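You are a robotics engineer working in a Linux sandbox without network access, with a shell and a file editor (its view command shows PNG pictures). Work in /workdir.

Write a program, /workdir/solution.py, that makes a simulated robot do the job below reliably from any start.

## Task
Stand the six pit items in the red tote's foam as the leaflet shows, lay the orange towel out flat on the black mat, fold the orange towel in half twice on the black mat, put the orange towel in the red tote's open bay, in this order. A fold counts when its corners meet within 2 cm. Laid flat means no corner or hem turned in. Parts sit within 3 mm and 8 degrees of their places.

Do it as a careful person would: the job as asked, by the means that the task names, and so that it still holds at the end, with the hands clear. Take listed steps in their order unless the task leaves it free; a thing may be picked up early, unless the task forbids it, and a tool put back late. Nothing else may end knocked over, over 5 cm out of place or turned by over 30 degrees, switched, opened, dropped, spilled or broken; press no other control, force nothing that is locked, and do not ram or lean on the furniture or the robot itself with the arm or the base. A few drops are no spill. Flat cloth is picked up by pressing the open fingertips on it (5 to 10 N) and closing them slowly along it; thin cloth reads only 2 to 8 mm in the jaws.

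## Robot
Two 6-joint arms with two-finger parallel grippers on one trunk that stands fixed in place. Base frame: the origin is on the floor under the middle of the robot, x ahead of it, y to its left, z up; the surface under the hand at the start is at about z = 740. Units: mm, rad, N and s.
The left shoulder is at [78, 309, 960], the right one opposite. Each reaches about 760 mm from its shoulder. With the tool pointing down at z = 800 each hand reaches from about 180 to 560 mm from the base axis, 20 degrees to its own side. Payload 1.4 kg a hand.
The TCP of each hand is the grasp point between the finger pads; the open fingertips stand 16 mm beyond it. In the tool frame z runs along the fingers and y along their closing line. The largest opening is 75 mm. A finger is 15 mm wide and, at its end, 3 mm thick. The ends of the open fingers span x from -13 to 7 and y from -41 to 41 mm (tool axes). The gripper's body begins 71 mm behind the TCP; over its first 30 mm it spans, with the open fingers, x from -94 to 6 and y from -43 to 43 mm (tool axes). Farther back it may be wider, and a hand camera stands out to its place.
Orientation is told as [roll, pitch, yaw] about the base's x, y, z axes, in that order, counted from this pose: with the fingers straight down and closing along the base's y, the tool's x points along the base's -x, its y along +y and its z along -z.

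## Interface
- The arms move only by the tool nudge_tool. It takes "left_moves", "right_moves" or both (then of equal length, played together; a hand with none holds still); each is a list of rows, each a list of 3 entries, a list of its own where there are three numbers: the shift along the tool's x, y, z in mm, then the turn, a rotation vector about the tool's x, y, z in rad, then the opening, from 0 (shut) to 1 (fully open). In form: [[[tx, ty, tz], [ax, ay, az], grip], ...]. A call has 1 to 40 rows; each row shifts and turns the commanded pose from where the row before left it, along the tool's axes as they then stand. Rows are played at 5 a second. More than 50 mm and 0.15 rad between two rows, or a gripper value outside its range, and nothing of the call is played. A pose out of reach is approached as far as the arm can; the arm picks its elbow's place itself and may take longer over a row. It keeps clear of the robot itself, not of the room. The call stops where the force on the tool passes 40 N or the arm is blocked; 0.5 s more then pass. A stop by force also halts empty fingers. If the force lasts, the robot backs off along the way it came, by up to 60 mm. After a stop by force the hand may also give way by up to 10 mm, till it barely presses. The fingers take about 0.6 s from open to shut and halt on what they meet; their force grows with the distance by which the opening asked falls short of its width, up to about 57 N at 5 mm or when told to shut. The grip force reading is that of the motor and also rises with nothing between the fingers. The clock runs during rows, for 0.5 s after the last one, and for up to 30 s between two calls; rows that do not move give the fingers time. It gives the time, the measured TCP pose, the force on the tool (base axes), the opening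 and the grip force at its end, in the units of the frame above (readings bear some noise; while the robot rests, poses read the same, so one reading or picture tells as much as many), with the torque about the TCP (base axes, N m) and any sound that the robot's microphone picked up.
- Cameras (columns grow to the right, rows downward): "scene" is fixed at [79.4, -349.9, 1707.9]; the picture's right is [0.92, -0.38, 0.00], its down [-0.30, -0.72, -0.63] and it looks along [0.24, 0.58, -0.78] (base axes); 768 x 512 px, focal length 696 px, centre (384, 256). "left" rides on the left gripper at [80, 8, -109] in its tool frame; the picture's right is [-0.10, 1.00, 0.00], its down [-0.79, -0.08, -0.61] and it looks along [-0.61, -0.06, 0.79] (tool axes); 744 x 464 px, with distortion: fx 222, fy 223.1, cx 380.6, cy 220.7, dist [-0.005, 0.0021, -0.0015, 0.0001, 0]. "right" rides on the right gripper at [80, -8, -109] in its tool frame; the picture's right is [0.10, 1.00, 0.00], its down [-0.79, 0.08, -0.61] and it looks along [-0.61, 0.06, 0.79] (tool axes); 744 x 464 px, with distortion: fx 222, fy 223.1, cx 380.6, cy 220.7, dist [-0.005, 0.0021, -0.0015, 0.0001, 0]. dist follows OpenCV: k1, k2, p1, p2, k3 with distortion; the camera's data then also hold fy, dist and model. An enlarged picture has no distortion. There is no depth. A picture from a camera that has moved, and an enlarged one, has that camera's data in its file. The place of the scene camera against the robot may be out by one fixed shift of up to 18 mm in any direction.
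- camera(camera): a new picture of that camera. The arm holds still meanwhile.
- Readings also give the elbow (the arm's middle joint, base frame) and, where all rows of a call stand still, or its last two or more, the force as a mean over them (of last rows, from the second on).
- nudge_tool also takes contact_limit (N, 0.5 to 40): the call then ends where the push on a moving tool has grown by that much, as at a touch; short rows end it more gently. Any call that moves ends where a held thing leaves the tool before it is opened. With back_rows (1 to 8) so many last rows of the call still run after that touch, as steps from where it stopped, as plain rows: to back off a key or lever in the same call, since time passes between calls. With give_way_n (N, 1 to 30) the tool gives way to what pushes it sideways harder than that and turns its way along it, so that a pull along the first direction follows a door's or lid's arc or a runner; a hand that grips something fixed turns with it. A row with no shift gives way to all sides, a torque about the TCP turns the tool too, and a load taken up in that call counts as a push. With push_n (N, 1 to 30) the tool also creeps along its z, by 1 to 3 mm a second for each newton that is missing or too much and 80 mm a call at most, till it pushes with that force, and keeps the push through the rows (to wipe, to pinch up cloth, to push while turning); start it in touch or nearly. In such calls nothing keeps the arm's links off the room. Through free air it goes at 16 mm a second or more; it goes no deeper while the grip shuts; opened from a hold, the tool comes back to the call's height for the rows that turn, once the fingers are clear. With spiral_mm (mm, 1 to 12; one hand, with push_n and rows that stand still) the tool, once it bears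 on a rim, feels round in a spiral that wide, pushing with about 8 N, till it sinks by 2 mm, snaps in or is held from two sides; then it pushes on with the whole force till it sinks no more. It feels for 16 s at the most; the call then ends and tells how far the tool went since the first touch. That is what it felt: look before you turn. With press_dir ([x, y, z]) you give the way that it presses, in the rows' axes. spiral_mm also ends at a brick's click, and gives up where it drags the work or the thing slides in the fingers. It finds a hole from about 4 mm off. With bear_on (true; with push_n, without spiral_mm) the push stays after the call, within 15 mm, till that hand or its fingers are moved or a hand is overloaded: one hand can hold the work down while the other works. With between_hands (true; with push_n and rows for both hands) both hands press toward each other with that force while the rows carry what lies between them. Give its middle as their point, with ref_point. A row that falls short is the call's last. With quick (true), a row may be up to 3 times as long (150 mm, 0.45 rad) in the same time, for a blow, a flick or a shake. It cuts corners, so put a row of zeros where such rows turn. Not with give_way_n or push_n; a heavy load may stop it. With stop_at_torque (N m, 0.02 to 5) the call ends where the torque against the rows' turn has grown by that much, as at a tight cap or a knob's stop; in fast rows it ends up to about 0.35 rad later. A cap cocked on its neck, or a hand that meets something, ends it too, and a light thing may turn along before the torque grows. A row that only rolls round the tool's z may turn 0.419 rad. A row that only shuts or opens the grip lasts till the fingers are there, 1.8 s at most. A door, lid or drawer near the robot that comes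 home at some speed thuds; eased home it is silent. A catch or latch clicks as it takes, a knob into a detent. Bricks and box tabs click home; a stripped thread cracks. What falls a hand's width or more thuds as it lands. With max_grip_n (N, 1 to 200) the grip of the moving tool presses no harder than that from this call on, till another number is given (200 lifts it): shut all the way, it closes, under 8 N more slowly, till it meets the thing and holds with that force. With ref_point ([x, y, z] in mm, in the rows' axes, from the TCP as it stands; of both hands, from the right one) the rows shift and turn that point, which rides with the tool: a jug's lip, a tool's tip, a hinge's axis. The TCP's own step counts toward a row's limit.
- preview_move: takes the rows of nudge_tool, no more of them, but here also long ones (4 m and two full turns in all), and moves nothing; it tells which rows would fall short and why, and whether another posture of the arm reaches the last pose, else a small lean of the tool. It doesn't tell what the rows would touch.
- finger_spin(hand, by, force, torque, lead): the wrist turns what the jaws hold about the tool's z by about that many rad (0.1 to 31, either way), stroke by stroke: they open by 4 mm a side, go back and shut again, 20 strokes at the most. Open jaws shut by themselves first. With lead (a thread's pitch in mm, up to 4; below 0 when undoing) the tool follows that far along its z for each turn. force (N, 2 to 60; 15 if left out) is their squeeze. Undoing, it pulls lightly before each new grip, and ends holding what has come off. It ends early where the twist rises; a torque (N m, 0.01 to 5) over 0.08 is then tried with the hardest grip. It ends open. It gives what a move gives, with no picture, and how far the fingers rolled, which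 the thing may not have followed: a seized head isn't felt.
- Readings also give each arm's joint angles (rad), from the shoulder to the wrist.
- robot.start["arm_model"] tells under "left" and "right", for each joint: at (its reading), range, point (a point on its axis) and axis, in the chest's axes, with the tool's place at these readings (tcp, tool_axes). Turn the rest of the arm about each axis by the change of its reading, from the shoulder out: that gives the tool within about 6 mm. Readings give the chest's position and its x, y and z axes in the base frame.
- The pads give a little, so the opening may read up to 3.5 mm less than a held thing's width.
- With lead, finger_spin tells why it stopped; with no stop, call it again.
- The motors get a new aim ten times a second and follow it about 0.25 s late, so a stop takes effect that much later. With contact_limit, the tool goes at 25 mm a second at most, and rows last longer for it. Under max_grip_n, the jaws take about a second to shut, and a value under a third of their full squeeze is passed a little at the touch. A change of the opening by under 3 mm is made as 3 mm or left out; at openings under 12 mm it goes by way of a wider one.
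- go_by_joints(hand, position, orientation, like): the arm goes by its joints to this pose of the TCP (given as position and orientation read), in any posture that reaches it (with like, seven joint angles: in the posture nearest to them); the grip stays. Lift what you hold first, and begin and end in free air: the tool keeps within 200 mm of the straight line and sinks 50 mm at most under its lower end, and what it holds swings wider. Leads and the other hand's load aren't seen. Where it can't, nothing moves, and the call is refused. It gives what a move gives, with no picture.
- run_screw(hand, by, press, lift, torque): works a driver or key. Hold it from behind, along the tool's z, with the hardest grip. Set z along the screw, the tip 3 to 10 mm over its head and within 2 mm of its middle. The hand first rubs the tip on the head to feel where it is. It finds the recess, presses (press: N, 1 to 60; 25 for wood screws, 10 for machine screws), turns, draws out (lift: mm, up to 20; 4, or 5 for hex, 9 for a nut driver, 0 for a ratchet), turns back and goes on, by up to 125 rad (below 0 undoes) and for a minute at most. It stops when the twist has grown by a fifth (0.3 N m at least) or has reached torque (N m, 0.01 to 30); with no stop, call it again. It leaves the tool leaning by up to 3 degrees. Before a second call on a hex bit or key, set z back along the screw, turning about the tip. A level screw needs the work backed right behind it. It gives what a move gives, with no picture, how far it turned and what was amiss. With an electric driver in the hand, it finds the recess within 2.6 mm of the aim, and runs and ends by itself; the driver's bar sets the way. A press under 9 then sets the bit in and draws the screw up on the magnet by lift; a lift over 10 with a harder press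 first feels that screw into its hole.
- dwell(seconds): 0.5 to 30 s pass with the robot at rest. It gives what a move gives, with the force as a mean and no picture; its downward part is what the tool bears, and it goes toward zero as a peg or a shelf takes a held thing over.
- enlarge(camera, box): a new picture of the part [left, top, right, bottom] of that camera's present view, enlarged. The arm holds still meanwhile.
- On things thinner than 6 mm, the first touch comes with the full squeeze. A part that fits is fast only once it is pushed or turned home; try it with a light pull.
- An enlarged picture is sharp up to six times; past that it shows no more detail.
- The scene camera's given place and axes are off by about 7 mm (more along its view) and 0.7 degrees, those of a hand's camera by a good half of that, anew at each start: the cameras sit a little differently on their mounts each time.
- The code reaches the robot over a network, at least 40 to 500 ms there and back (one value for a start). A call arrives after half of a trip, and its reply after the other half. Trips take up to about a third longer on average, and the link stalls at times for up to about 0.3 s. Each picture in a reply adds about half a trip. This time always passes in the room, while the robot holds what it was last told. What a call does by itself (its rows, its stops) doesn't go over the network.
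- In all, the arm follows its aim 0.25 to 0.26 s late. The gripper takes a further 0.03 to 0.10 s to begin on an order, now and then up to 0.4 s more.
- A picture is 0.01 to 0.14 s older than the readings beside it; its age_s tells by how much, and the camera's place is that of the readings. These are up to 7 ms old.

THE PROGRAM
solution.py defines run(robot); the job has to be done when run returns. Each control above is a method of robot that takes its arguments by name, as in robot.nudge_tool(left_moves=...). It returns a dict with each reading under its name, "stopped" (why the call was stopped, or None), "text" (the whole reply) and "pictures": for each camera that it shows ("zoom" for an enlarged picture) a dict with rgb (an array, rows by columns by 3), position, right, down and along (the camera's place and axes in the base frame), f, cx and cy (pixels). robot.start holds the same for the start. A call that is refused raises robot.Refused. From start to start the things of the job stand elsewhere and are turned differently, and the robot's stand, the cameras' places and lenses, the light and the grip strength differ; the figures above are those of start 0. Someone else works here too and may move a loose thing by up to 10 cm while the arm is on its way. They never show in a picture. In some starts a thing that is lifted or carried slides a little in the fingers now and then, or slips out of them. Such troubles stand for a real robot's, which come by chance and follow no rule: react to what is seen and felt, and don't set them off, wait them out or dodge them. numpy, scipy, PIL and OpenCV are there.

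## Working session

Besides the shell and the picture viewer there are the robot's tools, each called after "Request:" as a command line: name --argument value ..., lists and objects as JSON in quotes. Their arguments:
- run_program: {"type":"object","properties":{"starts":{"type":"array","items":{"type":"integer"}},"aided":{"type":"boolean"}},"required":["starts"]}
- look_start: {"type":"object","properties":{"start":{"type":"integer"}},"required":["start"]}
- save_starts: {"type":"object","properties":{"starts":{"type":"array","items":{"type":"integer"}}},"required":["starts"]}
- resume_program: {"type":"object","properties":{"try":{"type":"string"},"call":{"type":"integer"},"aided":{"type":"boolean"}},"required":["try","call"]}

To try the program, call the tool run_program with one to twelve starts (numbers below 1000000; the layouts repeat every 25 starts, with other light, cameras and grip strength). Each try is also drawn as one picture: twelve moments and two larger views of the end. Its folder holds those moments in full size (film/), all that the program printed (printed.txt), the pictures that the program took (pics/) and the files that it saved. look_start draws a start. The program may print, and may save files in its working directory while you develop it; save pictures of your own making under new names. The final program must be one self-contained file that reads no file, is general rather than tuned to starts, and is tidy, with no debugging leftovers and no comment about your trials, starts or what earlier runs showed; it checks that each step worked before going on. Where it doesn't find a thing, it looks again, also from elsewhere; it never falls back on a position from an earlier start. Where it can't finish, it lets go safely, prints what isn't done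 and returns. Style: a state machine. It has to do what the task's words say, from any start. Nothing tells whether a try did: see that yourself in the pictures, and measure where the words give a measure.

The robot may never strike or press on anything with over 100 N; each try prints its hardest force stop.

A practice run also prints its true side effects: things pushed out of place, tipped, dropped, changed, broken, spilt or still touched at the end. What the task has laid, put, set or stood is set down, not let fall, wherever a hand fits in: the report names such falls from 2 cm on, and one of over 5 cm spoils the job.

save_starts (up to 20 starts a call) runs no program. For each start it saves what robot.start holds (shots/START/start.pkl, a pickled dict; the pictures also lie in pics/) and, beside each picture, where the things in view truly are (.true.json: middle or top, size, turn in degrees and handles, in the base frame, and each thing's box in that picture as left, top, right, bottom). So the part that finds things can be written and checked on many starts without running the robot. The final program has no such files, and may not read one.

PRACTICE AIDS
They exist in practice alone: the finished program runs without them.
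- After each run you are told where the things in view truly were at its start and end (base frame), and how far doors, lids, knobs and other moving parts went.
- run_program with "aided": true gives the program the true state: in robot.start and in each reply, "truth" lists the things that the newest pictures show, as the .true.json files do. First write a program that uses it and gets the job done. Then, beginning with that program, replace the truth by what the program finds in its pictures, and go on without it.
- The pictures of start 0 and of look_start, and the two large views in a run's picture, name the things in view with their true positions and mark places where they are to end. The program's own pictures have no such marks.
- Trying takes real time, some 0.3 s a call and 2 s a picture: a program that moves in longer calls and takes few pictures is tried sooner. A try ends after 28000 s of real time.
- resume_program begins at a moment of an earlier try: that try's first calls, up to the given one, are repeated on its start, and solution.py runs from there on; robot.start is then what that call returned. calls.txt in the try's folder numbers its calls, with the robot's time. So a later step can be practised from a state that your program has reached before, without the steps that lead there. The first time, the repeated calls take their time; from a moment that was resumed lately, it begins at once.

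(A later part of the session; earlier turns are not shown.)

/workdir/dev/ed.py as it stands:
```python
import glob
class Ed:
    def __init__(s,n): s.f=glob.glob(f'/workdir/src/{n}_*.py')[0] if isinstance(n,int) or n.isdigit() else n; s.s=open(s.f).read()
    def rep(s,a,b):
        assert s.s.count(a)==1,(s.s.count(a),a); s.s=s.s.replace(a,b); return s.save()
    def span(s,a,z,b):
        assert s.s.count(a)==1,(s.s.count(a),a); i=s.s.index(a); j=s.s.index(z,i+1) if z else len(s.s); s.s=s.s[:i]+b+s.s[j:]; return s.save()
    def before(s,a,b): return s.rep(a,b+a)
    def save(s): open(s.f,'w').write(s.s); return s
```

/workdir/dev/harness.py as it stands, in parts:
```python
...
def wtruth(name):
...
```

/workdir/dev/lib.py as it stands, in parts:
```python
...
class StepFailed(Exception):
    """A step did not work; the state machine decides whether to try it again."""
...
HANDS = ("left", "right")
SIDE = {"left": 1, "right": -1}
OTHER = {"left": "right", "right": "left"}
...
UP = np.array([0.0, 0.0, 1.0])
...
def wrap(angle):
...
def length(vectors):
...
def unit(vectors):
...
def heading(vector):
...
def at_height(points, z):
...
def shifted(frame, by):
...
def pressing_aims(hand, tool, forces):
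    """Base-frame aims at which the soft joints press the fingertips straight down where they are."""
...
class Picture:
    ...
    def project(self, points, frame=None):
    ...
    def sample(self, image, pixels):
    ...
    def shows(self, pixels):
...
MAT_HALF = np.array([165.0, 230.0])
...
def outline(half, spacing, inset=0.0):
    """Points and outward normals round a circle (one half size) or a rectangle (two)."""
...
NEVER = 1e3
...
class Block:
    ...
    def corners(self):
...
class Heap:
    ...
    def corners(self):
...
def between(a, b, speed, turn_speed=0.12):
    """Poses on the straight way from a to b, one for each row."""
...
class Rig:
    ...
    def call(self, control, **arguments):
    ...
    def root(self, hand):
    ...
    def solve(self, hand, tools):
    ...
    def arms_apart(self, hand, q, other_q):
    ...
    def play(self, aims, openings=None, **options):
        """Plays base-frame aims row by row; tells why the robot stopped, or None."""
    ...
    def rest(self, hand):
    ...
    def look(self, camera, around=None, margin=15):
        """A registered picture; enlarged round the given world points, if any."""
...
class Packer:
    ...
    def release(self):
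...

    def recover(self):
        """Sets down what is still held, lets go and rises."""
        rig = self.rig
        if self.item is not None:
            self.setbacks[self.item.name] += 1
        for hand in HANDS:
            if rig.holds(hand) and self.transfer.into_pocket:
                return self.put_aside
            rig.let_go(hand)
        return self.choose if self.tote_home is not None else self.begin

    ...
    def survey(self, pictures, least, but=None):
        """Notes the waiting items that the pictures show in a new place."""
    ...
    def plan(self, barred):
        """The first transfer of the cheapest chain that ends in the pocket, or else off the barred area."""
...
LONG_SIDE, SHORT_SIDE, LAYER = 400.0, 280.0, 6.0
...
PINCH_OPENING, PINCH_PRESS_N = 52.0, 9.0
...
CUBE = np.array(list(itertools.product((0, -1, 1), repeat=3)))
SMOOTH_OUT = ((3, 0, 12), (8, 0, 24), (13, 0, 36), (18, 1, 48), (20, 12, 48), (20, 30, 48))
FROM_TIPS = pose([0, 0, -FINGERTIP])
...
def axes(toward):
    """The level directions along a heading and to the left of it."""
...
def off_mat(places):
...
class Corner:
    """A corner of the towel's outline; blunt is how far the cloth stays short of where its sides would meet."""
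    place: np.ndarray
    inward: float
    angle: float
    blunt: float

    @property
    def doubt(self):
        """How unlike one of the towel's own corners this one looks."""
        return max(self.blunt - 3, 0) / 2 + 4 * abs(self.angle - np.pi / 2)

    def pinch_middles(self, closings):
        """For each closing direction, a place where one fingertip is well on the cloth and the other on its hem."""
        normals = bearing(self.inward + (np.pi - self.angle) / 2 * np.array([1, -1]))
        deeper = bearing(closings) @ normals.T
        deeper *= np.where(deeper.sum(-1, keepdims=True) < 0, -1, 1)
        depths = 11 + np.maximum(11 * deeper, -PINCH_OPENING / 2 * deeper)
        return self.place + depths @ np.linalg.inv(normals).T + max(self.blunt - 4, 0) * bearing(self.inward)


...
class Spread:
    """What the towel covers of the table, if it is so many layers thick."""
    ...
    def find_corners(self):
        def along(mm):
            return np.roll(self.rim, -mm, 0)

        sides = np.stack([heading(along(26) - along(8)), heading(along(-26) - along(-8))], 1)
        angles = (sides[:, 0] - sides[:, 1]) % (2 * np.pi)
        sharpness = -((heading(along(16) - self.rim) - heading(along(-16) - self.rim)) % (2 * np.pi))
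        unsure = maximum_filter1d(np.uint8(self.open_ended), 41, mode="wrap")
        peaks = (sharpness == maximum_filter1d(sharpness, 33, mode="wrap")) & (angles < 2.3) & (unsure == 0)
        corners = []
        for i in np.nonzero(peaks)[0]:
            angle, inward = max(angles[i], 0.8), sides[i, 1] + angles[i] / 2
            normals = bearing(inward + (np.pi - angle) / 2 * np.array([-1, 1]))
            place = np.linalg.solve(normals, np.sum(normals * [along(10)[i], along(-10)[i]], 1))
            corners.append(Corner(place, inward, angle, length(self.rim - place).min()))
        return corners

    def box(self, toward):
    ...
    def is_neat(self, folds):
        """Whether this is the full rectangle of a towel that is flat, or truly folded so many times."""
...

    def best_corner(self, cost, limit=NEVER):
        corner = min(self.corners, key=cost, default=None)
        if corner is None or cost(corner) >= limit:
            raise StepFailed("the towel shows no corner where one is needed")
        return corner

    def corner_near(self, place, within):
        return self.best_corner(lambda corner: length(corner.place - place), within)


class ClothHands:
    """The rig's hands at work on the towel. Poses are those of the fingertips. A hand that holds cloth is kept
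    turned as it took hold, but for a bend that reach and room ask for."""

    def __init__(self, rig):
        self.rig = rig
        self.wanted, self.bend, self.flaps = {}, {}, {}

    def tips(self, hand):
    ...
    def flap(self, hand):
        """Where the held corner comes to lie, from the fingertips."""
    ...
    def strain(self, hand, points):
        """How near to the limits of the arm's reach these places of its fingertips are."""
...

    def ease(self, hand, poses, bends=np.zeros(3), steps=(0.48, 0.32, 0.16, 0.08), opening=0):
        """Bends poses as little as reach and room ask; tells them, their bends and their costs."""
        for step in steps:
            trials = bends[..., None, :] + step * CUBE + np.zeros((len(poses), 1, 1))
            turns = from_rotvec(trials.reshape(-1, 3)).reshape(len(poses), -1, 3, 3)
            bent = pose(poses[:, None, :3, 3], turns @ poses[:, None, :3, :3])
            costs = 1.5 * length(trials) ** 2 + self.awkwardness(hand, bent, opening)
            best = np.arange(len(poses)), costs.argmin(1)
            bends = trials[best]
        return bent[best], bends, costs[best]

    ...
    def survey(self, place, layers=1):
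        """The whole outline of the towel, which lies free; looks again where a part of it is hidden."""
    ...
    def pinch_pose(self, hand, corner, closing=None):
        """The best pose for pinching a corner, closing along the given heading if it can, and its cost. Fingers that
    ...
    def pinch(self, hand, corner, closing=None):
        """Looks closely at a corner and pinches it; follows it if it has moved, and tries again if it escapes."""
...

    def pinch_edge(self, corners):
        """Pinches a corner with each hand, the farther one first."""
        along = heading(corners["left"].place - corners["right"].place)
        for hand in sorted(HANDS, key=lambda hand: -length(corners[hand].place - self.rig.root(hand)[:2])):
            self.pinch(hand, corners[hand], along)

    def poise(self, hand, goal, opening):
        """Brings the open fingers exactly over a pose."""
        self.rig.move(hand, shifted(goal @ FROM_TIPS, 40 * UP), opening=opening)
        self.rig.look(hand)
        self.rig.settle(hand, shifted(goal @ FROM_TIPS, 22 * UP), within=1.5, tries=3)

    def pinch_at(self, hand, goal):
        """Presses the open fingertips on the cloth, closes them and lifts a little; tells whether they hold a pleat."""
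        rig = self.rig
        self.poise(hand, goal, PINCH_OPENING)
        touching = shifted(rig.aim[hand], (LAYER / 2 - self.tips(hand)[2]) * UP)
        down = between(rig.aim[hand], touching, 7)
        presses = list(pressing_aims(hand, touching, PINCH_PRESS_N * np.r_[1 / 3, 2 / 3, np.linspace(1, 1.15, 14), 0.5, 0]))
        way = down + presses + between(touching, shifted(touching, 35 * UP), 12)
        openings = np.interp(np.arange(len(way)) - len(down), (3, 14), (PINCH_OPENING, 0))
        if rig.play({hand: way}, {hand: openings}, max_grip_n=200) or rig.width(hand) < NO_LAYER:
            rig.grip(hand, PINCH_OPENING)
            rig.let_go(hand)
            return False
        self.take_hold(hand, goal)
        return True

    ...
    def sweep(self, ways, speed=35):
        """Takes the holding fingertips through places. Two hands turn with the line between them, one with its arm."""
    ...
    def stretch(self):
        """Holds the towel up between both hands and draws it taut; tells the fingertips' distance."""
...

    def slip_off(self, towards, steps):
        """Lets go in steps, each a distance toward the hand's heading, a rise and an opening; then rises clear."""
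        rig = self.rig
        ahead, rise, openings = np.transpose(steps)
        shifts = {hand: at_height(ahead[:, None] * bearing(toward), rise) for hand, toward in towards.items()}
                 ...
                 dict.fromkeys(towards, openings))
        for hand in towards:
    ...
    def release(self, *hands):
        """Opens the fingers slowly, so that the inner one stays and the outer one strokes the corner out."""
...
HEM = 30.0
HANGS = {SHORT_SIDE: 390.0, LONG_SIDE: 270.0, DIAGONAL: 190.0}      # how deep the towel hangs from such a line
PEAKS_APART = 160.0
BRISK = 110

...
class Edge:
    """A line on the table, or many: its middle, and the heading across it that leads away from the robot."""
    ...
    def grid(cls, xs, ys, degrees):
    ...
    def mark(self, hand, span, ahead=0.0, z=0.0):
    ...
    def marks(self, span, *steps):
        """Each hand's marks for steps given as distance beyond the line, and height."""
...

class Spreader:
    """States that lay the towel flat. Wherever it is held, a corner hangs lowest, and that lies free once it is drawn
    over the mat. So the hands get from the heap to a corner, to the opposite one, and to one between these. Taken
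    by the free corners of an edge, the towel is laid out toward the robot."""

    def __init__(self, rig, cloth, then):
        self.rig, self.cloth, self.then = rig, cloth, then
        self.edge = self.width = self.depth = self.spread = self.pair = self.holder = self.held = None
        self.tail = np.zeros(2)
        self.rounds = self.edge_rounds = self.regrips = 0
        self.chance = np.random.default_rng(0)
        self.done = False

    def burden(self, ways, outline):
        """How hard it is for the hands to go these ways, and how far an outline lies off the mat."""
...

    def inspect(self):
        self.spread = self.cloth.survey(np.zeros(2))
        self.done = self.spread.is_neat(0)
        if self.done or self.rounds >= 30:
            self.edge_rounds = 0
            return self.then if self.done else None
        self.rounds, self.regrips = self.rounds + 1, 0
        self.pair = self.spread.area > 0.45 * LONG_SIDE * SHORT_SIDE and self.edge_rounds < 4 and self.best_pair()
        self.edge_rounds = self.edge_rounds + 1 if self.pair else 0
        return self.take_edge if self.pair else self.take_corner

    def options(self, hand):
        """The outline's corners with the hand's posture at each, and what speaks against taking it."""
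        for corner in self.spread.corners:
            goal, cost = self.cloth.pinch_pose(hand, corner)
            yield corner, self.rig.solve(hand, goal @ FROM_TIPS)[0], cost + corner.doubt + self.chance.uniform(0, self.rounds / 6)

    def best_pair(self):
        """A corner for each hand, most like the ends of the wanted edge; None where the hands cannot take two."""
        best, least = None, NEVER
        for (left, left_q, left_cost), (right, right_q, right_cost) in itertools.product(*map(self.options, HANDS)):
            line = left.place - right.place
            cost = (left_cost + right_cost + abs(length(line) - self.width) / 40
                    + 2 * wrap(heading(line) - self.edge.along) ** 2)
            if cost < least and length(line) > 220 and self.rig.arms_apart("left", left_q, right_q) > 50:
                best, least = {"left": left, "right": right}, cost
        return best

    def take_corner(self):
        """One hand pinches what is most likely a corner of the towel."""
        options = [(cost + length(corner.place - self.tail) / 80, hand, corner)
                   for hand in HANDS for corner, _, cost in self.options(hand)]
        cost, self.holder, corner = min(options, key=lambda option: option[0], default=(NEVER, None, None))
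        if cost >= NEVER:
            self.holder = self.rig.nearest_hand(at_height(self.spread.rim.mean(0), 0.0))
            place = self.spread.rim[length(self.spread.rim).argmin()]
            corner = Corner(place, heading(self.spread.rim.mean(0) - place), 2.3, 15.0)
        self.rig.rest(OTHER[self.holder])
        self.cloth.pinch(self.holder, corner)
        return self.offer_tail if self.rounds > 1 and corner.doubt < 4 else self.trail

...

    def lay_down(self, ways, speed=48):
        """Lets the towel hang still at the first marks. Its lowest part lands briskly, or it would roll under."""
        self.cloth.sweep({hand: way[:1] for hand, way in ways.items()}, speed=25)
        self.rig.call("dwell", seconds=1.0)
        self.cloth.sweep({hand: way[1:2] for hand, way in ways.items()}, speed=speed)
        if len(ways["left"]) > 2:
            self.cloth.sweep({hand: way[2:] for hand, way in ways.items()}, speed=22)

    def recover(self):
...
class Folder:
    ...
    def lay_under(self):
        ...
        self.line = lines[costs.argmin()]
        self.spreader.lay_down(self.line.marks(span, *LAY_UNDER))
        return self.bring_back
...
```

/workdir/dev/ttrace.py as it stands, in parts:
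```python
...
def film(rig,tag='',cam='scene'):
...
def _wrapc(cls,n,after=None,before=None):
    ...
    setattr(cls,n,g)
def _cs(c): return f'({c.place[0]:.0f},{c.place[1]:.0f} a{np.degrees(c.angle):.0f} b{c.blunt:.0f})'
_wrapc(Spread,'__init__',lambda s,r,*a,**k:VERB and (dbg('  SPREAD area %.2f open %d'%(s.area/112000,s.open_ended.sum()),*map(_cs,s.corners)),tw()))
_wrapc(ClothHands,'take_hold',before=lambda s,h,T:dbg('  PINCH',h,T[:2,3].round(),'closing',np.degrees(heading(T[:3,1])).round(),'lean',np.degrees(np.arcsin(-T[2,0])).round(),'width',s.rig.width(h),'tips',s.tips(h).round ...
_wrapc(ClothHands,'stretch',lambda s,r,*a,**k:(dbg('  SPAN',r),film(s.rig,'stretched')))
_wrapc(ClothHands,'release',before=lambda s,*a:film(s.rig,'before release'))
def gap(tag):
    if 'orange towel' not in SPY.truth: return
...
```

View /tmp/m.png

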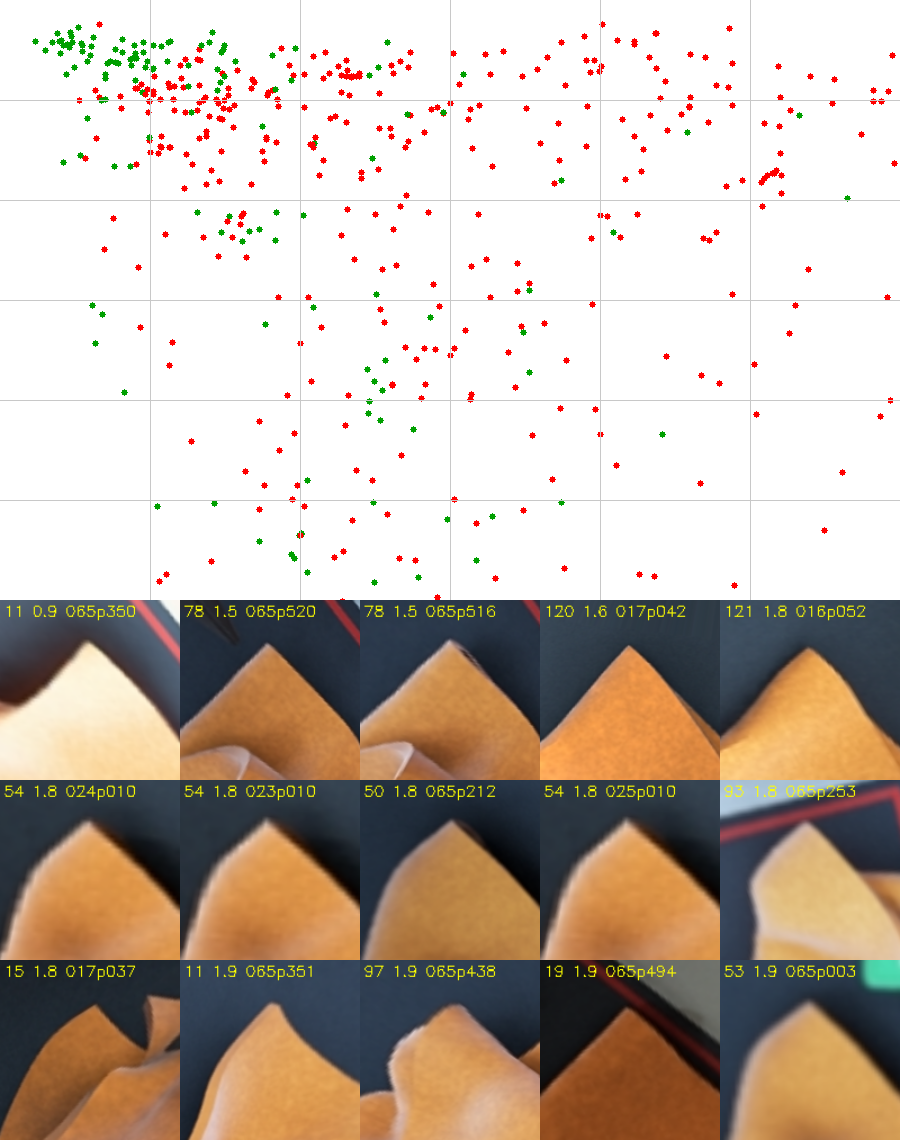

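```bash
cd /workdir/dev && mkdir -p ../old/keephold && cp ../src/4[5]_* ../src/50_* ../old/keephold/ && cat > e_.py <<'EOF'
from ed import Ed
c=Ed(45)
c.span('    """A corner of the towel\'s outline; blunt','    def pinch_middles','''    """A corner of the towel's outline. Blunt is how far the cloth stays short of where its sides would meet; the doubt
    is 0 for one of the towel's own corners that lies flat, and 1 or more for the end of a fold."""
    place: np.ndarray
    inward: float
    angle: float
    blunt: float
    doubt: float

''')
c.rep('''            corners.append(Corner(place, inward, angle, length(self.rim - place).min()))
        return corners
''','''            doubt = self.crookedness(i) / 0.6 + self.shading(place + WEDGE @ axes(inward - np.pi / 4)) / 0.02 - 1.5
            corners.append(Corner(place, inward, angle, length(self.rim - place).min(), max(doubt, 0)))
        return corners

    def crookedness(self, index):
        """How far the outline round one of its points strays from a right angle."""
        before, after = (np.take(self.rim, index + way * np.arange(25), 0, mode="wrap") for way in (-1, 1))
        both = np.vstack([before - before.mean(0), (after - after.mean(0)) @ axes(np.pi / 2)])
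        return np.linalg.svd(both)[1][1] / np.sqrt(len(both))

    def shading(self, places):
        """How uneven the cloth's colour is at these places, beyond a steady slope of the light."""
        picture = max(self.pictures, key=lambda picture: picture.shows(picture.project(at_height(places, 5.0))).mean())
        shades = np.log(np.mean([picture.sample(picture.rgb, picture.project(at_height(places + 1.5 * step[:2], 5.0)))
                                 for step in CUBE[::3]], 0) + 8)
        plane = at_height(places, 1.0)
        return np.std(shades - plane @ np.linalg.lstsq(plane, shades, rcond=None)[0])
''')
c.rep('SMOOTH_OUT =','WEDGE = np.array([place for place in itertools.product(np.arange(3, 25, 1.5), repeat=2) if length(place) < 25])\nSMOOTH_OUT =')
c.rep('''opening=0)
        return rig.look(hand)
''','''opening=0)
        return rig.look(hand, at_height(Spread([rig.look(hand)]).rim, 0.0))
''')
c.span('        presses = list(pressing_aims','        if rig.play({hand: way}','''        forces = PINCH_PRESS_N * np.interp(np.arange(21), (-1, 3, 16, 20), (0, 1, 1.15, 0))
        way = down + list(pressing_aims(hand, touching, forces)) + between(touching, shifted(touching, 35 * UP), 12)
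        openings = np.interp(np.arange(len(way)) - len(down), (4, 15), (PINCH_OPENING, 0))
''')
c.span('    def pinch_edge(self, corners):','    def poise','''    def pinch_edge(self, corners):
        """Pinches a corner with each hand, the farther one first; that hand makes room for the other."""
        along = heading(corners["left"].place - corners["right"].place)
        first, second = sorted(HANDS, key=lambda hand: -length(corners[hand].place - self.rig.root(hand)[:2]))
        self.pinch(first, corners[first], along)
        apart = self.tips(first)[:2] - corners[second].place
        if length(apart) < 170:
            aside = unit(unit(apart) + 0.5 * unit(self.rig.root(first) - self.rig.root(second))[:2])
            self.sweep({first: [at_height(np.clip(corners[second].place + 190 * aside, -MAT_HALF, MAT_HALF), 70.0)]})
        self.pinch(second, corners[second], along)

''')
c.span('    def best_corner(self','class ClothHands','''    def corner_near(self, place, within):
        near = [corner for corner in self.corners if length(corner.place - place) < within]
        if not near:
            raise StepFailed("the towel shows no corner where one is needed")
        return min(near, key=lambda corner: length(corner.place - place) + within / 3 * min(corner.doubt, 1))


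''')
t=Ed(50)
t.rep('PEAKS_APART = 160.0\n','')
t.span('class Spreader:','    def burden','''class Spreader:
    """States that lay the towel flat. However it is held, a corner hangs lowest, and that lies free once the towel is
    drawn over the mat. So round by round the hands get from the heap to one corner, to two, and to those of an edge.
    Taken by the free corners of an edge, the towel is laid out toward the robot."""

    def __init__(self, rig, cloth, then):
        self.rig, self.cloth, self.then = rig, cloth, then
        self.edge = self.width = self.depth = self.spread = self.corners = self.held = self.goal = None
        self.let_go = []
        self.rounds = 0
        self.chance = np.random.default_rng(0)
        self.done = False

''')
t.span('    def inspect(self):','    def lay_down(self','''    def inspect(self):
        self.spread = self.cloth.survey(np.zeros(2))
        self.done = self.spread.is_neat(0) and off_mat(self.spread.rim).max() < 15
        if self.done or self.rounds >= 40:
            return self.then if self.done else None
        self.rounds += 1
        return self.choose

    def choose(self):
        """Two corners if they are worth it, one to drag such a pair into reach, or else one to hang the towel from."""
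        rig, spread = self.rig, self.spread
        grasps = self.grasps(spread.corners) or self.grasps(
            [Corner(place, heading(spread.rim.mean(0) - place), 2.3, 15.0, 9.0) for place in spread.rim[::60]])
        if not grasps:
            raise StepFailed("no hand reaches the towel")
        cost, hand, corner, _ = min(grasps, key=lambda grasp: grasp[0] + self.risk(grasp[2]) + 2 * self.was_held(grasp[2]))
        plans = [(3 + 5 * spread.area / (LONG_SIDE * SHORT_SIDE) + self.risk(corner), self.trail, {hand: corner}, None)]
        for cost, hand, corner, q in grasps:
            for mate in (mate for mate in spread.corners if mate is not corner):
                total = cost + self.pair_cost(corner, mate)
                plans += [(total + more + 0.03 * max(50 - rig.arms_apart(hand, q, other_q), 0), self.take_pair,
                           {hand: corner, other: mate}, None)
                          for more, other, taken, other_q in grasps if taken is mate and other != hand
                          and SIDE[hand] * unit(corner.place - mate.place) @ unit(rig.root("left") - rig.root("right"))[:2] > -0.2]
                goal = self.edge.mark(OTHER[hand], self.width - 2 * HEM, HEM + 20, 25)
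                if length(goal[:2] - corner.place) > 80:
                    plans.append((total + 2 + length(goal[:2] - corner.place) / 300, self.drag, {hand: corner}, goal))
        _, state, self.corners, self.goal = min(plans, key=lambda plan: plan[0])
        return state

    def grasps(self, corners):
        """The cost, hand, corner and posture of each pinch that can be made."""
        pinches = [(*self.cloth.pinch_pose(hand, corner), hand, corner) for hand in HANDS for corner in corners]
        return [(cost / 2, hand, corner, self.rig.solve(hand, goal @ FROM_TIPS)[0])
                for goal, cost, hand, corner in pinches if cost < NEVER]

    def risk(self, corner):
        return 3 * min(corner.doubt, 1) + 0.1 * corner.doubt + self.chance.uniform(0, 0.3 + self.rounds / 20)

    def was_held(self, corner):
        return any(length(corner.place - place) < 45 for place in self.let_go)

    def overhang(self, a, b):
        """How far the towel lies beyond the line through two corners; nothing does if a free hem joins them."""
        beyond = (self.spread.rim - a.place) @ axes(heading(b.place - a.place))[1]
        return min(beyond.max(), -beyond.min())

    def pair_cost(self, a, b):
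        """How unlike the wanted edge two corners are. It shares one corner with any other line that was held."""
        again = self.was_held(a) + self.was_held(b)
        return (self.risk(a) + self.risk(b) + min(self.overhang(a, b) / 50, 2) + abs(length(a.place - b.place) - self.width) / 200
                + ((0, 1.5, 1.5) if self.held == self.width else (1.5 * bool(self.held), 0, 4))[again])

    def take_corner(self):
        (hand, corner), = self.corners.items()
        self.rig.rest(OTHER[hand])
        self.cloth.pinch(hand, corner)
        return hand

    def drag(self):
        """Slides the towel by a corner to where the other hand can take that."""
        hand = self.take_corner()
        self.cloth.sweep({hand: [self.goal + 15 * UP, self.goal]}, speed=20)
        self.cloth.release(hand)
        self.held, self.let_go = None, []
        return self.inspect

    def trail(self):
        """Hangs the towel from a corner and draws it out to its length, with an end in the reach of each hand."""
        hand, cloth = self.take_corner(), self.cloth
        steps = (-60, 470), (220, 200), (370, 25)
        lines = Edge.grid(np.arange(-120.0, 121, 15), np.arange(-195.0, 196, 15), np.arange(0, 360, 10))
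        ends = lines.marks(0, (-10, 0), (380, 0))[hand]
        costs = (self.burden({hand: lines.marks(0, *steps)[hand]}, {hand: 1.2 * ends})
                 + np.min([cloth.strain(each, ends[0]) + cloth.strain(OTHER[each], ends[1]) for each in HANDS], 0))
        self.held = None
        return self.lay_down({hand: lines[costs.argmin()].marks(0, *steps)[hand]}, BRISK)

    def take_pair(self):
        a, b = self.corners.values()
        self.cloth.pinch_edge(self.corners)
        span = self.cloth.stretch()
        self.held = min(HANGS, key=lambda line: abs(line - 2.5 * HEM - span))
        clean = max(a.doubt, b.doubt) < 1 and self.overhang(a, b) < 35 and length(a.place - b.place) > self.width - 70
        return self.lay_out if clean and self.held == self.width else self.draw_out

    def draw_out(self):
        """Lays the towel down as far as the hands get, so that the corners that hang lowest lie in reach."""
        span, depth = self.cloth.span() - 10, HANGS[self.held]
        lines = Edge.grid(np.arange(-160.0, 41, 10), np.arange(-220.0, 221, 10), np.arange(-90, 91, 15))
        turn = wrap(lines.along - heading(self.rig.root("left") - self.rig.root("right")))
        plans = []
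        for drawn in (depth - 15) * np.array([0.55, 0.7, 0.85, 1]):
            steps = (-45, depth + 25), (90, depth - 125), (drawn, max(depth - drawn - 15, 25)), (drawn, 22)
            costs = (self.burden(lines.marks(span, (0, 0), *steps), lines.marks(span + 60, (-10, 0), (drawn + 25, 0)))
                     - drawn / 100 + length(lines.middle - self.edge.middle) / 200 + (turn / 1.1) ** 4)
            plans.append((costs.min(), lines[costs.argmin()].marks(span, *steps)))
        return self.lay_down(min(plans, key=lambda plan: plan[0])[1], 48 if self.held == self.width else BRISK)

    def lay_out(self):
        steps = (self.depth + 25, self.depth + 20), (self.depth - 100, self.depth - 130), (12, 22)
        return self.lay_down(self.edge.marks(self.cloth.span() - 8, *steps))

''')
t.span('    def lay_down(self','    def recover','''    def lay_down(self, ways, speed=48):
        cloth = self.cloth
        cloth.lay(ways, speed)
        self.let_go = [cloth.tips(hand)[:2] + cloth.flap(hand) for hand in ways]
        cloth.release(*ways)
        return self.inspect

''')
c.before('    def slip_off(self','''    def lay(self, ways, speed=48):
        """Lets the towel hang still at the first places. Its lowest part lands briskly, or it would roll under."""
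        self.sweep({hand: [at_height((self.tips(hand) + way[0]) / 2, 0.85 * way[0, 2]), way[0]] for hand, way in ways.items()})
        self.rig.call("dwell", seconds=1.0)
        self.sweep({hand: way[1:2] for hand, way in ways.items()}, speed)
        self.sweep({hand: way[2:] for hand, way in ways.items()}, speed=22)

''')
Ed(55).rep('self.spreader.lay_down(self.line','self.cloth.lay(self.line')
EOF
python3 e_.py && python3 - <<'EOF'
from ed import Ed
t=Ed('/workdir/dev/ttrace.py')
t.span('def _cs(c):','_wrapc(Spread,\'__init__\'','''def _cs(c):
    r=wtruth('orange towel'); return f'({c.place[0]:.0f},{c.place[1]:.0f} {c.doubt:.1f}{"T" if r and length(r[0][:,:2]-c.place).min()<11 else ""})'
''')
t.rep("_wrapc(ClothHands,'release',before=lambda s,*a:film(s.rig,'before release'))\n","")
EOF
python3 build.py; ./T 065_start3 130 | sed -n 1,400p | grep -n "" | sed -n 128,216p | cut -d: -f2-
```

```text
PLAN clear wheel tube left lean 37.52 37.5 w 32 True [ 133.04 -113.09 -0.03] [0 0 1] -> [-132.65 -414.67 12 ] [-0 0 1] 0.1
STATE g clear wheel tube (array([ 132.,-113., 24]),-61.0,0) call 192 real 405
STATE hover clear wheel tube (array([ 132.,-113., 24]),-61.0,0)
 find clear wheel tube 0.81 [ 132.75 -114.31 23.58] [0 0 1] (array([ 132.,-113., 24]),-61.0,0)
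STATE g clear wheel tube (array([ 132.,-113., 24]),-61.0,0) call 195 real 411
STATE pick clear wheel tube (array([ 132.,-113., 24]),-61.0,0)
STATE g clear wheel tube (array([ 126.,-110., 35]),-61.0,2) call 204 real 422
STATE carry_over clear wheel tube (array([ 126.,-110., 35]),-61.0,2)
 refit clear wheel tube 72 0.88 [-0.05 0.12 -0.01] [ 0.04 -0.03 0.36] mid [-126.98 -412.29 81.1 ] tilt 1.33 (array([-127.,-411., 8
 refit clear wheel tube 73 0.89 [-0.01 0.02 -0.01] [ 0 -0 -0] mid [-126.97 -412.29 81.1 ] tilt 1.31 (array([-127.,-411., 81]),-120
STATE g clear wheel tube (array([-127.,-411., 81]),-120.0,2) call 208 real 437
STATE insert clear wheel tube (array([-127.,-411., 81]),-120.0,2)
 refit clear wheel tube 56 0.68 [-0.01 0.02 -0.01] [-0.01 0.16 0.05] mid [-132.17 -415.3 53.15] tilt 0.64 (array([-133.,-415., 53]
 refit clear wheel tube 49 0.62 [-1.72 -0.63 0 ] [-0.47 1.85 1.18] mid [-132.63 -413.61 54.28] tilt 2.23 (array([-133.,-415., 53])
 refit clear wheel tube 49 0.61 [-0 -0.02 0.04] [0 0.05 0.02] mid [-132.63 -413.56 54.3 ] tilt 2.25 (array([-133.,-415., 53]),-120
 refit clear wheel tube 62 0.76 [ 0.03 -0.08 -0.03] [ 0.01 -0.02 -0 ] mid [-132.52 -414.74 53.05] tilt 0.09 (array([-134.,-415., 5
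 refit clear wheel tube 62 0.76 [ 0.03 -0.08 -0.03] [ 0.01 -0.02 -0.01] mid [-132.52 -414.74 53.05] tilt 0.09 (array([-134.,-415.,
 refit clear wheel tube 62 0.76 [ 0 -0.01 -0.03] [-0 0 0] mid [-132.52 -414.73 53.05] tilt 0.08 (array([-134.,-415., 52]),-120.0,0
 refit clear wheel tube 56 0.68 [ 1.61 0.31 -0 ] [-0.38 1.37 0.88] mid [-131.64 -414.82 50.24] tilt 2.68 (array([-132.,-415., 49])
 refit clear wheel tube 39 0.53 [-4.4 -1.31 -0.03] [-1.55 7.47 4.9 ] mid [-132.81 -408.72 54.25] tilt 3.55 (array([-132.,-415., 49
 refit clear wheel tube 40 0.54 [-0.04 0.03 0.01] [0.07 0.12 0.04] mid [-132.75 -408.6 54.3 ] tilt 3.58 (array([-132.,-415., 49]),
 refit clear wheel tube 55 0.69 [5.93 1.79 0 ] [-0.12 0.14 -0.21] mid [-132.25 -410.17 46.17] tilt 9.62 (array([-134.,-409., 45]),
 refit clear wheel tube 55 0.69 [5.99 1.8 0.01] [-0.12 0.15 -0.21] mid [-132.25 -410.17 46.17] tilt 9.68 (array([-134.,-409., 45])
 refit clear wheel tube 55 0.69 [-0 0.02 -0.02] [ 0 0 -0] mid [-132.24 -410.17 46.17] tilt 9.68 (array([-134.,-409., 45]),-120.0,1
Setback: the clear wheel tube does not go into its pocket.
STATE g clear wheel tube (array([-130.,-424., 48]),-119.0,7) call 258 real 591
STATE recover clear wheel tube (array([-130.,-424., 48]),-119.0,7)
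STATE g clear wheel tube (array([-130.,-424., 48]),-119.0,7) call 258 real 591
STATE put_aside clear wheel tube (array([-130.,-424., 48]),-119.0,7)
STATE g clear wheel tube (array([-132.,-417., 48]),-119.0,4) call 259 real 593
STATE carry_over clear wheel tube (array([-132.,-417., 48]),-119.0,4)
Setback: the left arm fell short (None).
STATE g clear wheel tube (array([ -62.,-169., 26]),-93.0,8) call 260 real 602
STATE recover clear wheel tube (array([ -62.,-169., 26]),-93.0,8)
STATE g clear wheel tube (array([ -63.,-165., 24]),-93.0,0) call 263 real 606
STATE choose clear wheel tube (array([ -63.,-165., 24]),-93.0,0)
STATE g clear wheel tube (array([ -63.,-165., 24]),-93.0,0) call 263 real 606
STATE search clear wheel tube (array([ -63.,-165., 24]),-93.0,0)
 find clear wheel tube 0.93 [ -62.81 -165.32 24.11] [-0 -0 1] (array([ -63.,-165., 24]),-93.0,0)
 find clear wheel tube 0.81 [ -63.1 -165.13 24.3 ] [-0 0 1] (array([ -63.,-165., 24]),-93.0,0)
STATE g clear wheel tube (array([ -63.,-165., 24]),-93.0,0) call 267 real 617
STATE choose clear wheel tube (array([ -63.,-165., 24]),-93.0,0)
PLAN clear wheel tube right lean -15.06 -15.0 w 32 True [ -63.12 -165.12 0.3 ] [-0 0 1] -> [-109.2 -373.05 12 ] [ 0 -0 1] 0.16
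STATE g clear wheel tube (array([ -63.,-165., 24]),-93.0,0) call 267 real 617
STATE hover clear wheel tube (array([ -63.,-165., 24]),-93.0,0)
 find clear wheel tube 0.82 [ -63.21 -165.46 24.21] [0 0 1] (array([ -63.,-165., 24]),-93.0,0)
STATE g clear wheel tube (array([ -63.,-165., 24]),-93.0,0) call 271 real 627
STATE pick clear wheel tube (array([ -63.,-165., 24]),-93.0,0)
STATE g clear wheel tube (array([ -66.,-167., 39]),-93.0,1) call 278 real 638
STATE carry_over clear wheel tube (array([ -66.,-167., 39]),-93.0,1)
 refit clear wheel tube 58 0.84 [ 0.07 0.12 -0.1 ] [0.44 0.11 0.12] mid [-106.25 -368.79 126.8 ] tilt 0.94 (array([-106.,-368., 12
 refit clear wheel tube 59 0.86 [ 0.02 -0 -0.1 ] [ 0 0 -0] mid [-106.24 -368.79 126.8 ] tilt 0.96 (array([-106.,-368., 127]),-78.0
STATE g clear wheel tube (array([-106.,-368., 127]),-78.0,1) call 281 real 650
STATE insert clear wheel tube (array([-106.,-368., 127]),-78.0,1)
 refit clear wheel tube 58 0.84 [-0.07 0.1 -0.12] [-0.05 -0.03 0.07] mid [-107.5 -372.28 56.27] tilt 0.9 (array([-107.,-371., 56])
 refit clear wheel tube 58 0.84 [-0.07 0.1 -0.12] [-0.06 -0.03 0.08] mid [-107.5 -372.28 56.27] tilt 0.9 (array([-107.,-371., 56])
 refit clear wheel tube 58 0.84 [-0 0 -0.11] [-0 0 0] mid [-107.5 -372.28 56.28] tilt 0.9 (array([-107.,-371., 56]),-77.0,1)
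STATE g clear wheel tube (array([-109.,-372., 36]),-77.0,0) call 287 real 668
STATE release clear wheel tube (array([-109.,-372., 36]),-77.0,0)
 check_seat clear wheel tube 46 0.9 [ 0.27 -0.79 -0.03] [-0.6 -0.27 0.04] mid [-110.01 -373.21 36.04] tilt 0.83 (array([-110.,-372
STATE g clear wheel tube (array([-110.,-372., 36]),-77.0,0) call 291 real 677
STATE choose clear wheel tube (array([-110.,-372., 36]),-77.0,0)
STATE g clear wheel tube (array([-110.,-372., 36]),-77.0,0) call 291 real 677
STATE finish clear wheel tube (array([-110.,-372., 36]),-77.0,0)
 check_seat blue cleaner bottle 23 0.35 [ 0.08 0.2 -0.07] [-0.49 -1.79 -1.63] mid [-110.05 -320.85 46.37] tilt 0.22 (array([-134.,
 check_seat clear wheel tube 49 1.0 [ 0.29 -0.66 0.22] [-0.5 -0.23 1.04] mid [-110.03 -373.29 37.04] tilt 0.72 (array([-110.,-372.
 check_seat green battery tin 93 0.87 [0.19 0.11 0.13] [ 0.29 -0.36 -2.31] mid [-109.19 -439.41 26.69] tilt 0.22 (array([-109.,-43
 check_seat pink grease pot 60 0.87 [ 0.62 0.43 -0 ] [0.16 0.66 1.14] mid [ -67.33 -420.35 30.64] tilt 0.75 (array([ -67.,-419., 2
 check_seat purple step gauge 61 0.82 [ 0.13 -2.54 0.07] [-0.06 0.22 -0.92] mid [ -67.62 -325.8 25.58] tilt 2.54 (array([ -67.,-32
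 check_seat yellow oil bottle 23 0.29 [-1.34 -1.41 -0.02] [ 1.32 -0.08 0.3 ] mid [-108.29 -269.13 51.3 ] tilt 1.95 (array([-107.,-
STATE g clear wheel tube (array([-110.,-372., 36]),-77.0,0) call 299 real 696
STATE choose clear wheel tube (array([-110.,-372., 36]),-77.0,0)
STATE g yellow oil bottle (array([-107.,-241., 38]),-7.0,85) call 299 real 696
STATE search yellow oil bottle (array([-107.,-241., 38]),-7.0,85)
 find yellow oil bottle 0.3 [-107.08 -259.21 62.66] [-0 0 1] (array([-107.,-241., 38]),-7.0,85)
 find yellow oil bottle 0.37 [-110.32 -267.52 62.6 ] [ 0 -0 1] (array([-107.,-241., 38]),-7.0,85)
 find yellow oil bottle 0.39 [-101.48 -247.32 13 ] [-1 0 -0] (array([-107.,-241., 38]),-7.0,85)
 find yellow oil bottle 0.0 (array([-107.,-241., 38]),-7.0,85)
 find yellow oil bottle 0.41 [-107 -243.04 37.06] [-1 0 0] (array([-107.,-241., 38]),-7.0,85)
 find yellow oil bottle 0.46 [-107.01 -242.99 37.18] [-1 0 0] (array([-107.,-241., 38]),-7.0,85)
STATE g yellow oil bottle (array([-107.,-241., 38]),-7.0,85) call 328 real 764
STATE choose yellow oil bottle (array([-107.,-241., 38]),-7.0,85)
PLAN yellow oil bottle left lean 52.47 -37.5 w 26 True [-108.4 -281.96 37.16] [-1 0 0] -> [-109.44 -268.98 12 ] [-0 -0 1] 0.13
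STATE g yellow oil bottle (array([-107.,-241., 38]),-7.0,85) call 328 real 764
STATE hover yellow oil bottle (array([-107.,-241., 38]),-7.0,85)
 find yellow oil bottle 0.42 [ -40.89 -798.63 38.67] [0 0 1] (array([-107.,-241., 38]),-7.0,85)
Setback: the yellow oil bottle is not where it was seen.
STATE g yellow oil bottle (array([-107.,-241., 38]),-7.0,85) call 331 real 770
STATE recover yellow oil bottle (array([-107.,-241., 38]),-7.0,85)
```

```bash
cd /workdir/dev && ./L 065_start3 150 | grep "^ *\[" | sed -n '/\[206\]/,/\[262\]/p' | sed 's/, /,/g' | cut -c1-140; python3 show.py 065_start3 'p(207|212|222|223|246|247)' 3 0.65; ls ../runs/065_start3/film
```

```text
  [206]  lx30 p[300.5,-260.2,848.4] F[-2.2,4.5,0.5] w30.7 g30.9  t=409.5 real=7.3  
  [209]  lx4 p[299.1,-265.6,829.9] F[-0.7,-0.2,0.7] w30.7 g31.0  t=412.7 real=1.7  
  [210]  lx2 p[295.6,-263.8,820.4] F[-1.8,3.1,1.8] w30.7 g31.4  t=414.1 real=1.3  
  [213]  lx2 p[294.6,-263.3,817.3] F[-0.7,4.8,0.2] w30.7 g31.4  t=416.8 real=1.7  
  [214]  lx2 p[294.6,-263.3,817.3] F[-1.3,4.0,-0.5] w30.7 g31.2  t=418.1 real=1.1  
  [215]  lx2 p[295.6,-263.9,817.6] F[-2.3,5.9,0.7] w30.7 g31.2  t=419.5 real=1.2  
  [216]  lx8 p[295.5,-263.2,813.5] F[-2.1,3.1,0.0] w30.7 g31.3 contact_limit=8 t=421.3 real=1.6 stopped in row 4 (left hand): CONTACT
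  [217]  lx3 p[293.7,-260.0,820.1] F[-0.4,0.2,-0.9] w30.7 g31.0  t=422.9 real=1.2  
  [218]  lx2 p[295.2,-264.1,827.6] F[-0.4,1.2,-0.6] w30.7 g31.1  t=424.2 real=1.5  
  [219]  lx2 p[295.8,-265.1,824.9] F[1.9,-3.0,-0.8] w30.7 g31.2  t=425.6 real=1.4  
  [220]  lx2 p[294.6,-262.7,819.2] F[2.4,-4.1,-0.9] w30.7 g31.4  t=426.9 real=1.3  
  [221]  lx2 p[294.7,-262.5,819.0] F[-1.6,5.0,-0.3] w30.7 g31.1  t=428.2 real=1.0  
  [222]  lx2 p[296.0,-263.4,821.0] F[2.4,-4.9,-1.1] w30.7 g31.4  t=429.5 real=1.0  
  [225]  lx2 p[296.3,-263.4,820.8] F[0.5,-3.3,-0.9] w30.7 g31.1  t=432.3 real=1.4  
  [226]  lx2 p[297.0,-263.4,821.0] F[-2.6,4.7,-1.4] w30.7 g31.4  t=433.6 real=1.4  
  [227]  lx2 p[297.3,-264.1,821.7] F[-3.3,6.1,-0.3] w30.7 g31.4  t=434.9 real=1.1  
  [228]  lx2 p[297.6,-265.6,822.8] F[-0.1,-1.4,-0.7] w30.7 g30.9  t=436.2 real=0.9  
  [229]  lx2 p[298.0,-266.3,822.8] F[0.7,-0.9,1.5] w30.7 g31.1  t=437.6 real=1.0  
  [230]  lx8 p[301.1,-271.7,815.2] F[-0.2,1.0,2.6] w30.7 g31.2 contact_limit=8 t=440.1 real=3.1  
  [231]  lx2 p[298.7,-278.2,815.2] F[-1.8,3.3,8.9] w30.7 g31.2 push_n=8 spiral_mm=4  t=458.4 real=26.7  ['the left tool went since the first
  [232]  lx4 p[296.8,-272.0,815.2] F[0.2,0.2,4.0] w30.7 g31.1  t=460.1 real=2.8  
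  [233]  lx3 p[290.7,-250.2,802.6] F[-2.6,5.8,1.9] w30.7 g30.9  t=461.6 real=1.7  
  [234]  lx4 p[292.0,-252.7,805.5] F[-3.7,8.5,1.0] w30.7 g31.2  t=463.4 real=1.9  
  [235]  lx3 p[293.0,-256.4,815.0] F[-1.8,4.9,0.3] w30.7 g31.0  t=465.0 real=1.7  
  [236]  lx3 p[297.4,-264.2,822.1] F[-2.6,5.2,0.3] w30.7 g31.0  t=466.5 real=1.2  
  [237]  lx2 p[297.4,-265.1,817.2] F[2.8,-5.4,0.6] w30.7 g30.9  t=467.8 real=1.0  
  [240]  lx2 p[297.6,-264.4,816.8] F[1.5,-5.7,-0.2] w30.7 g31.5  t=470.7 real=2.0  
  [241]  lx8 p[300.5,-270.8,815.5] F[0.2,-2.3,2.7] w30.7 g30.7 contact_limit=8 t=473.2 real=2.3  
  [242]  lx2 p[297.7,-271.5,814.1] F[-0.7,1.8,10.0] w30.7 g31.5 push_n=8 spiral_mm=4  t=491.4 real=20.9  ['the left tool went since the firs
  [243]  lx4 p[295.5,-266.9,815.3] F[0.7,-0.1,4.2] w30.7 g31.6  t=493.2 real=2.4  
  [244]  lx2 p[290.5,-250.2,802.9] F[0.1,1.4,4.7] w30.7 g31.9  t=494.5 real=1.4  
  [245]  lx4 p[292.1,-252.4,803.8] F[-2.2,4.3,1.6] w30.7 g30.9  t=496.2 real=1.9  
  [246]  lx4 p[292.6,-254.3,806.0] F[-3.2,7.7,0.1] w30.7 g30.9  t=498.0 real=1.8  
  [247]  lx3 p[294.0,-255.3,808.7] F[-1.9,2.1,1.1] w30.7 g31.4  t=499.5 real=1.7  
  [248]  lx3 p[296.4,-260.4,812.8] F[-0.5,0.9,-1.0] w30.7 g31.8  t=501.0 real=1.7  
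  [251]  lx2 p[295.7,-260.1,813.5] F[3.7,-8.1,-1.5] w30.7 g31.5  t=503.7 real=1.8  
  [252]  lx2 p[297.7,-263.9,823.4] F[2.1,-4.1,-1.6] w30.7 g31.0  t=505.1 real=1.5  
  [253]  lx2 p[294.4,-258.7,817.2] F[1.2,-4.7,-1.3] w30.7 g31.5  t=506.4 real=1.1  
  [254]  lx2 p[294.1,-258.3,817.7] F[2.2,-4.5,-1.5] w30.7 g31.0  t=507.7 real=1.1  
  [255]  lx2 p[294.2,-258.5,817.8] F[1.0,-3.5,-1.0] w30.7 g30.7  t=509.1 real=1.3  
  [256]  lx8 p[297.0,-265.6,816.0] F[-1.3,1.7,2.2] w30.7 g30.9 contact_limit=8 t=511.6 real=3.0  
  [257]  lx2 p[295.3,-273.0,813.9] F[-2.4,3.7,11.0] w30.7 g31.7 push_n=8 spiral_mm=4  t=530.4 real=25.5  ['the left tool went since the firs
  [258]  lx4 p[295.7,-268.6,815.2] F[0.4,0.2,5.9] w30.7 g30.9  t=532.1 real=3.2  
  [259]  lx1 p[293.7,-263.2,814.9] F[0.0,0.4,2.5] w30.7 g31.7  t=533.3 real=1.8  
  [260]  lx21 p[370.3,-16.2,786.2] F[1.2,-0.2,-0.3] w30.7 g31.5  t=539.3 real=8.6  
  [261]  lx8 p[370.1,-17.1,786.6] F[-0.6,0.2,-0.8] w30.7 g30.6 contact_limit=7 t=541.1 real=1.6 stopped in row 4 (left hand): CONTACT
  [262]  lx2 p[370.3,-16.9,786.6] F[0.2,0.2,0.2] w46.7 g0.0  t=543.0 real=1.4  
3
00_0s.png
01_27s.png
02_54s.png
03_99s.png
04_138s.png
05_227s.png
06_295s.png
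07_410s.png
08_530s.png
09_727s.png
10_855s.png
11_958s.png
```

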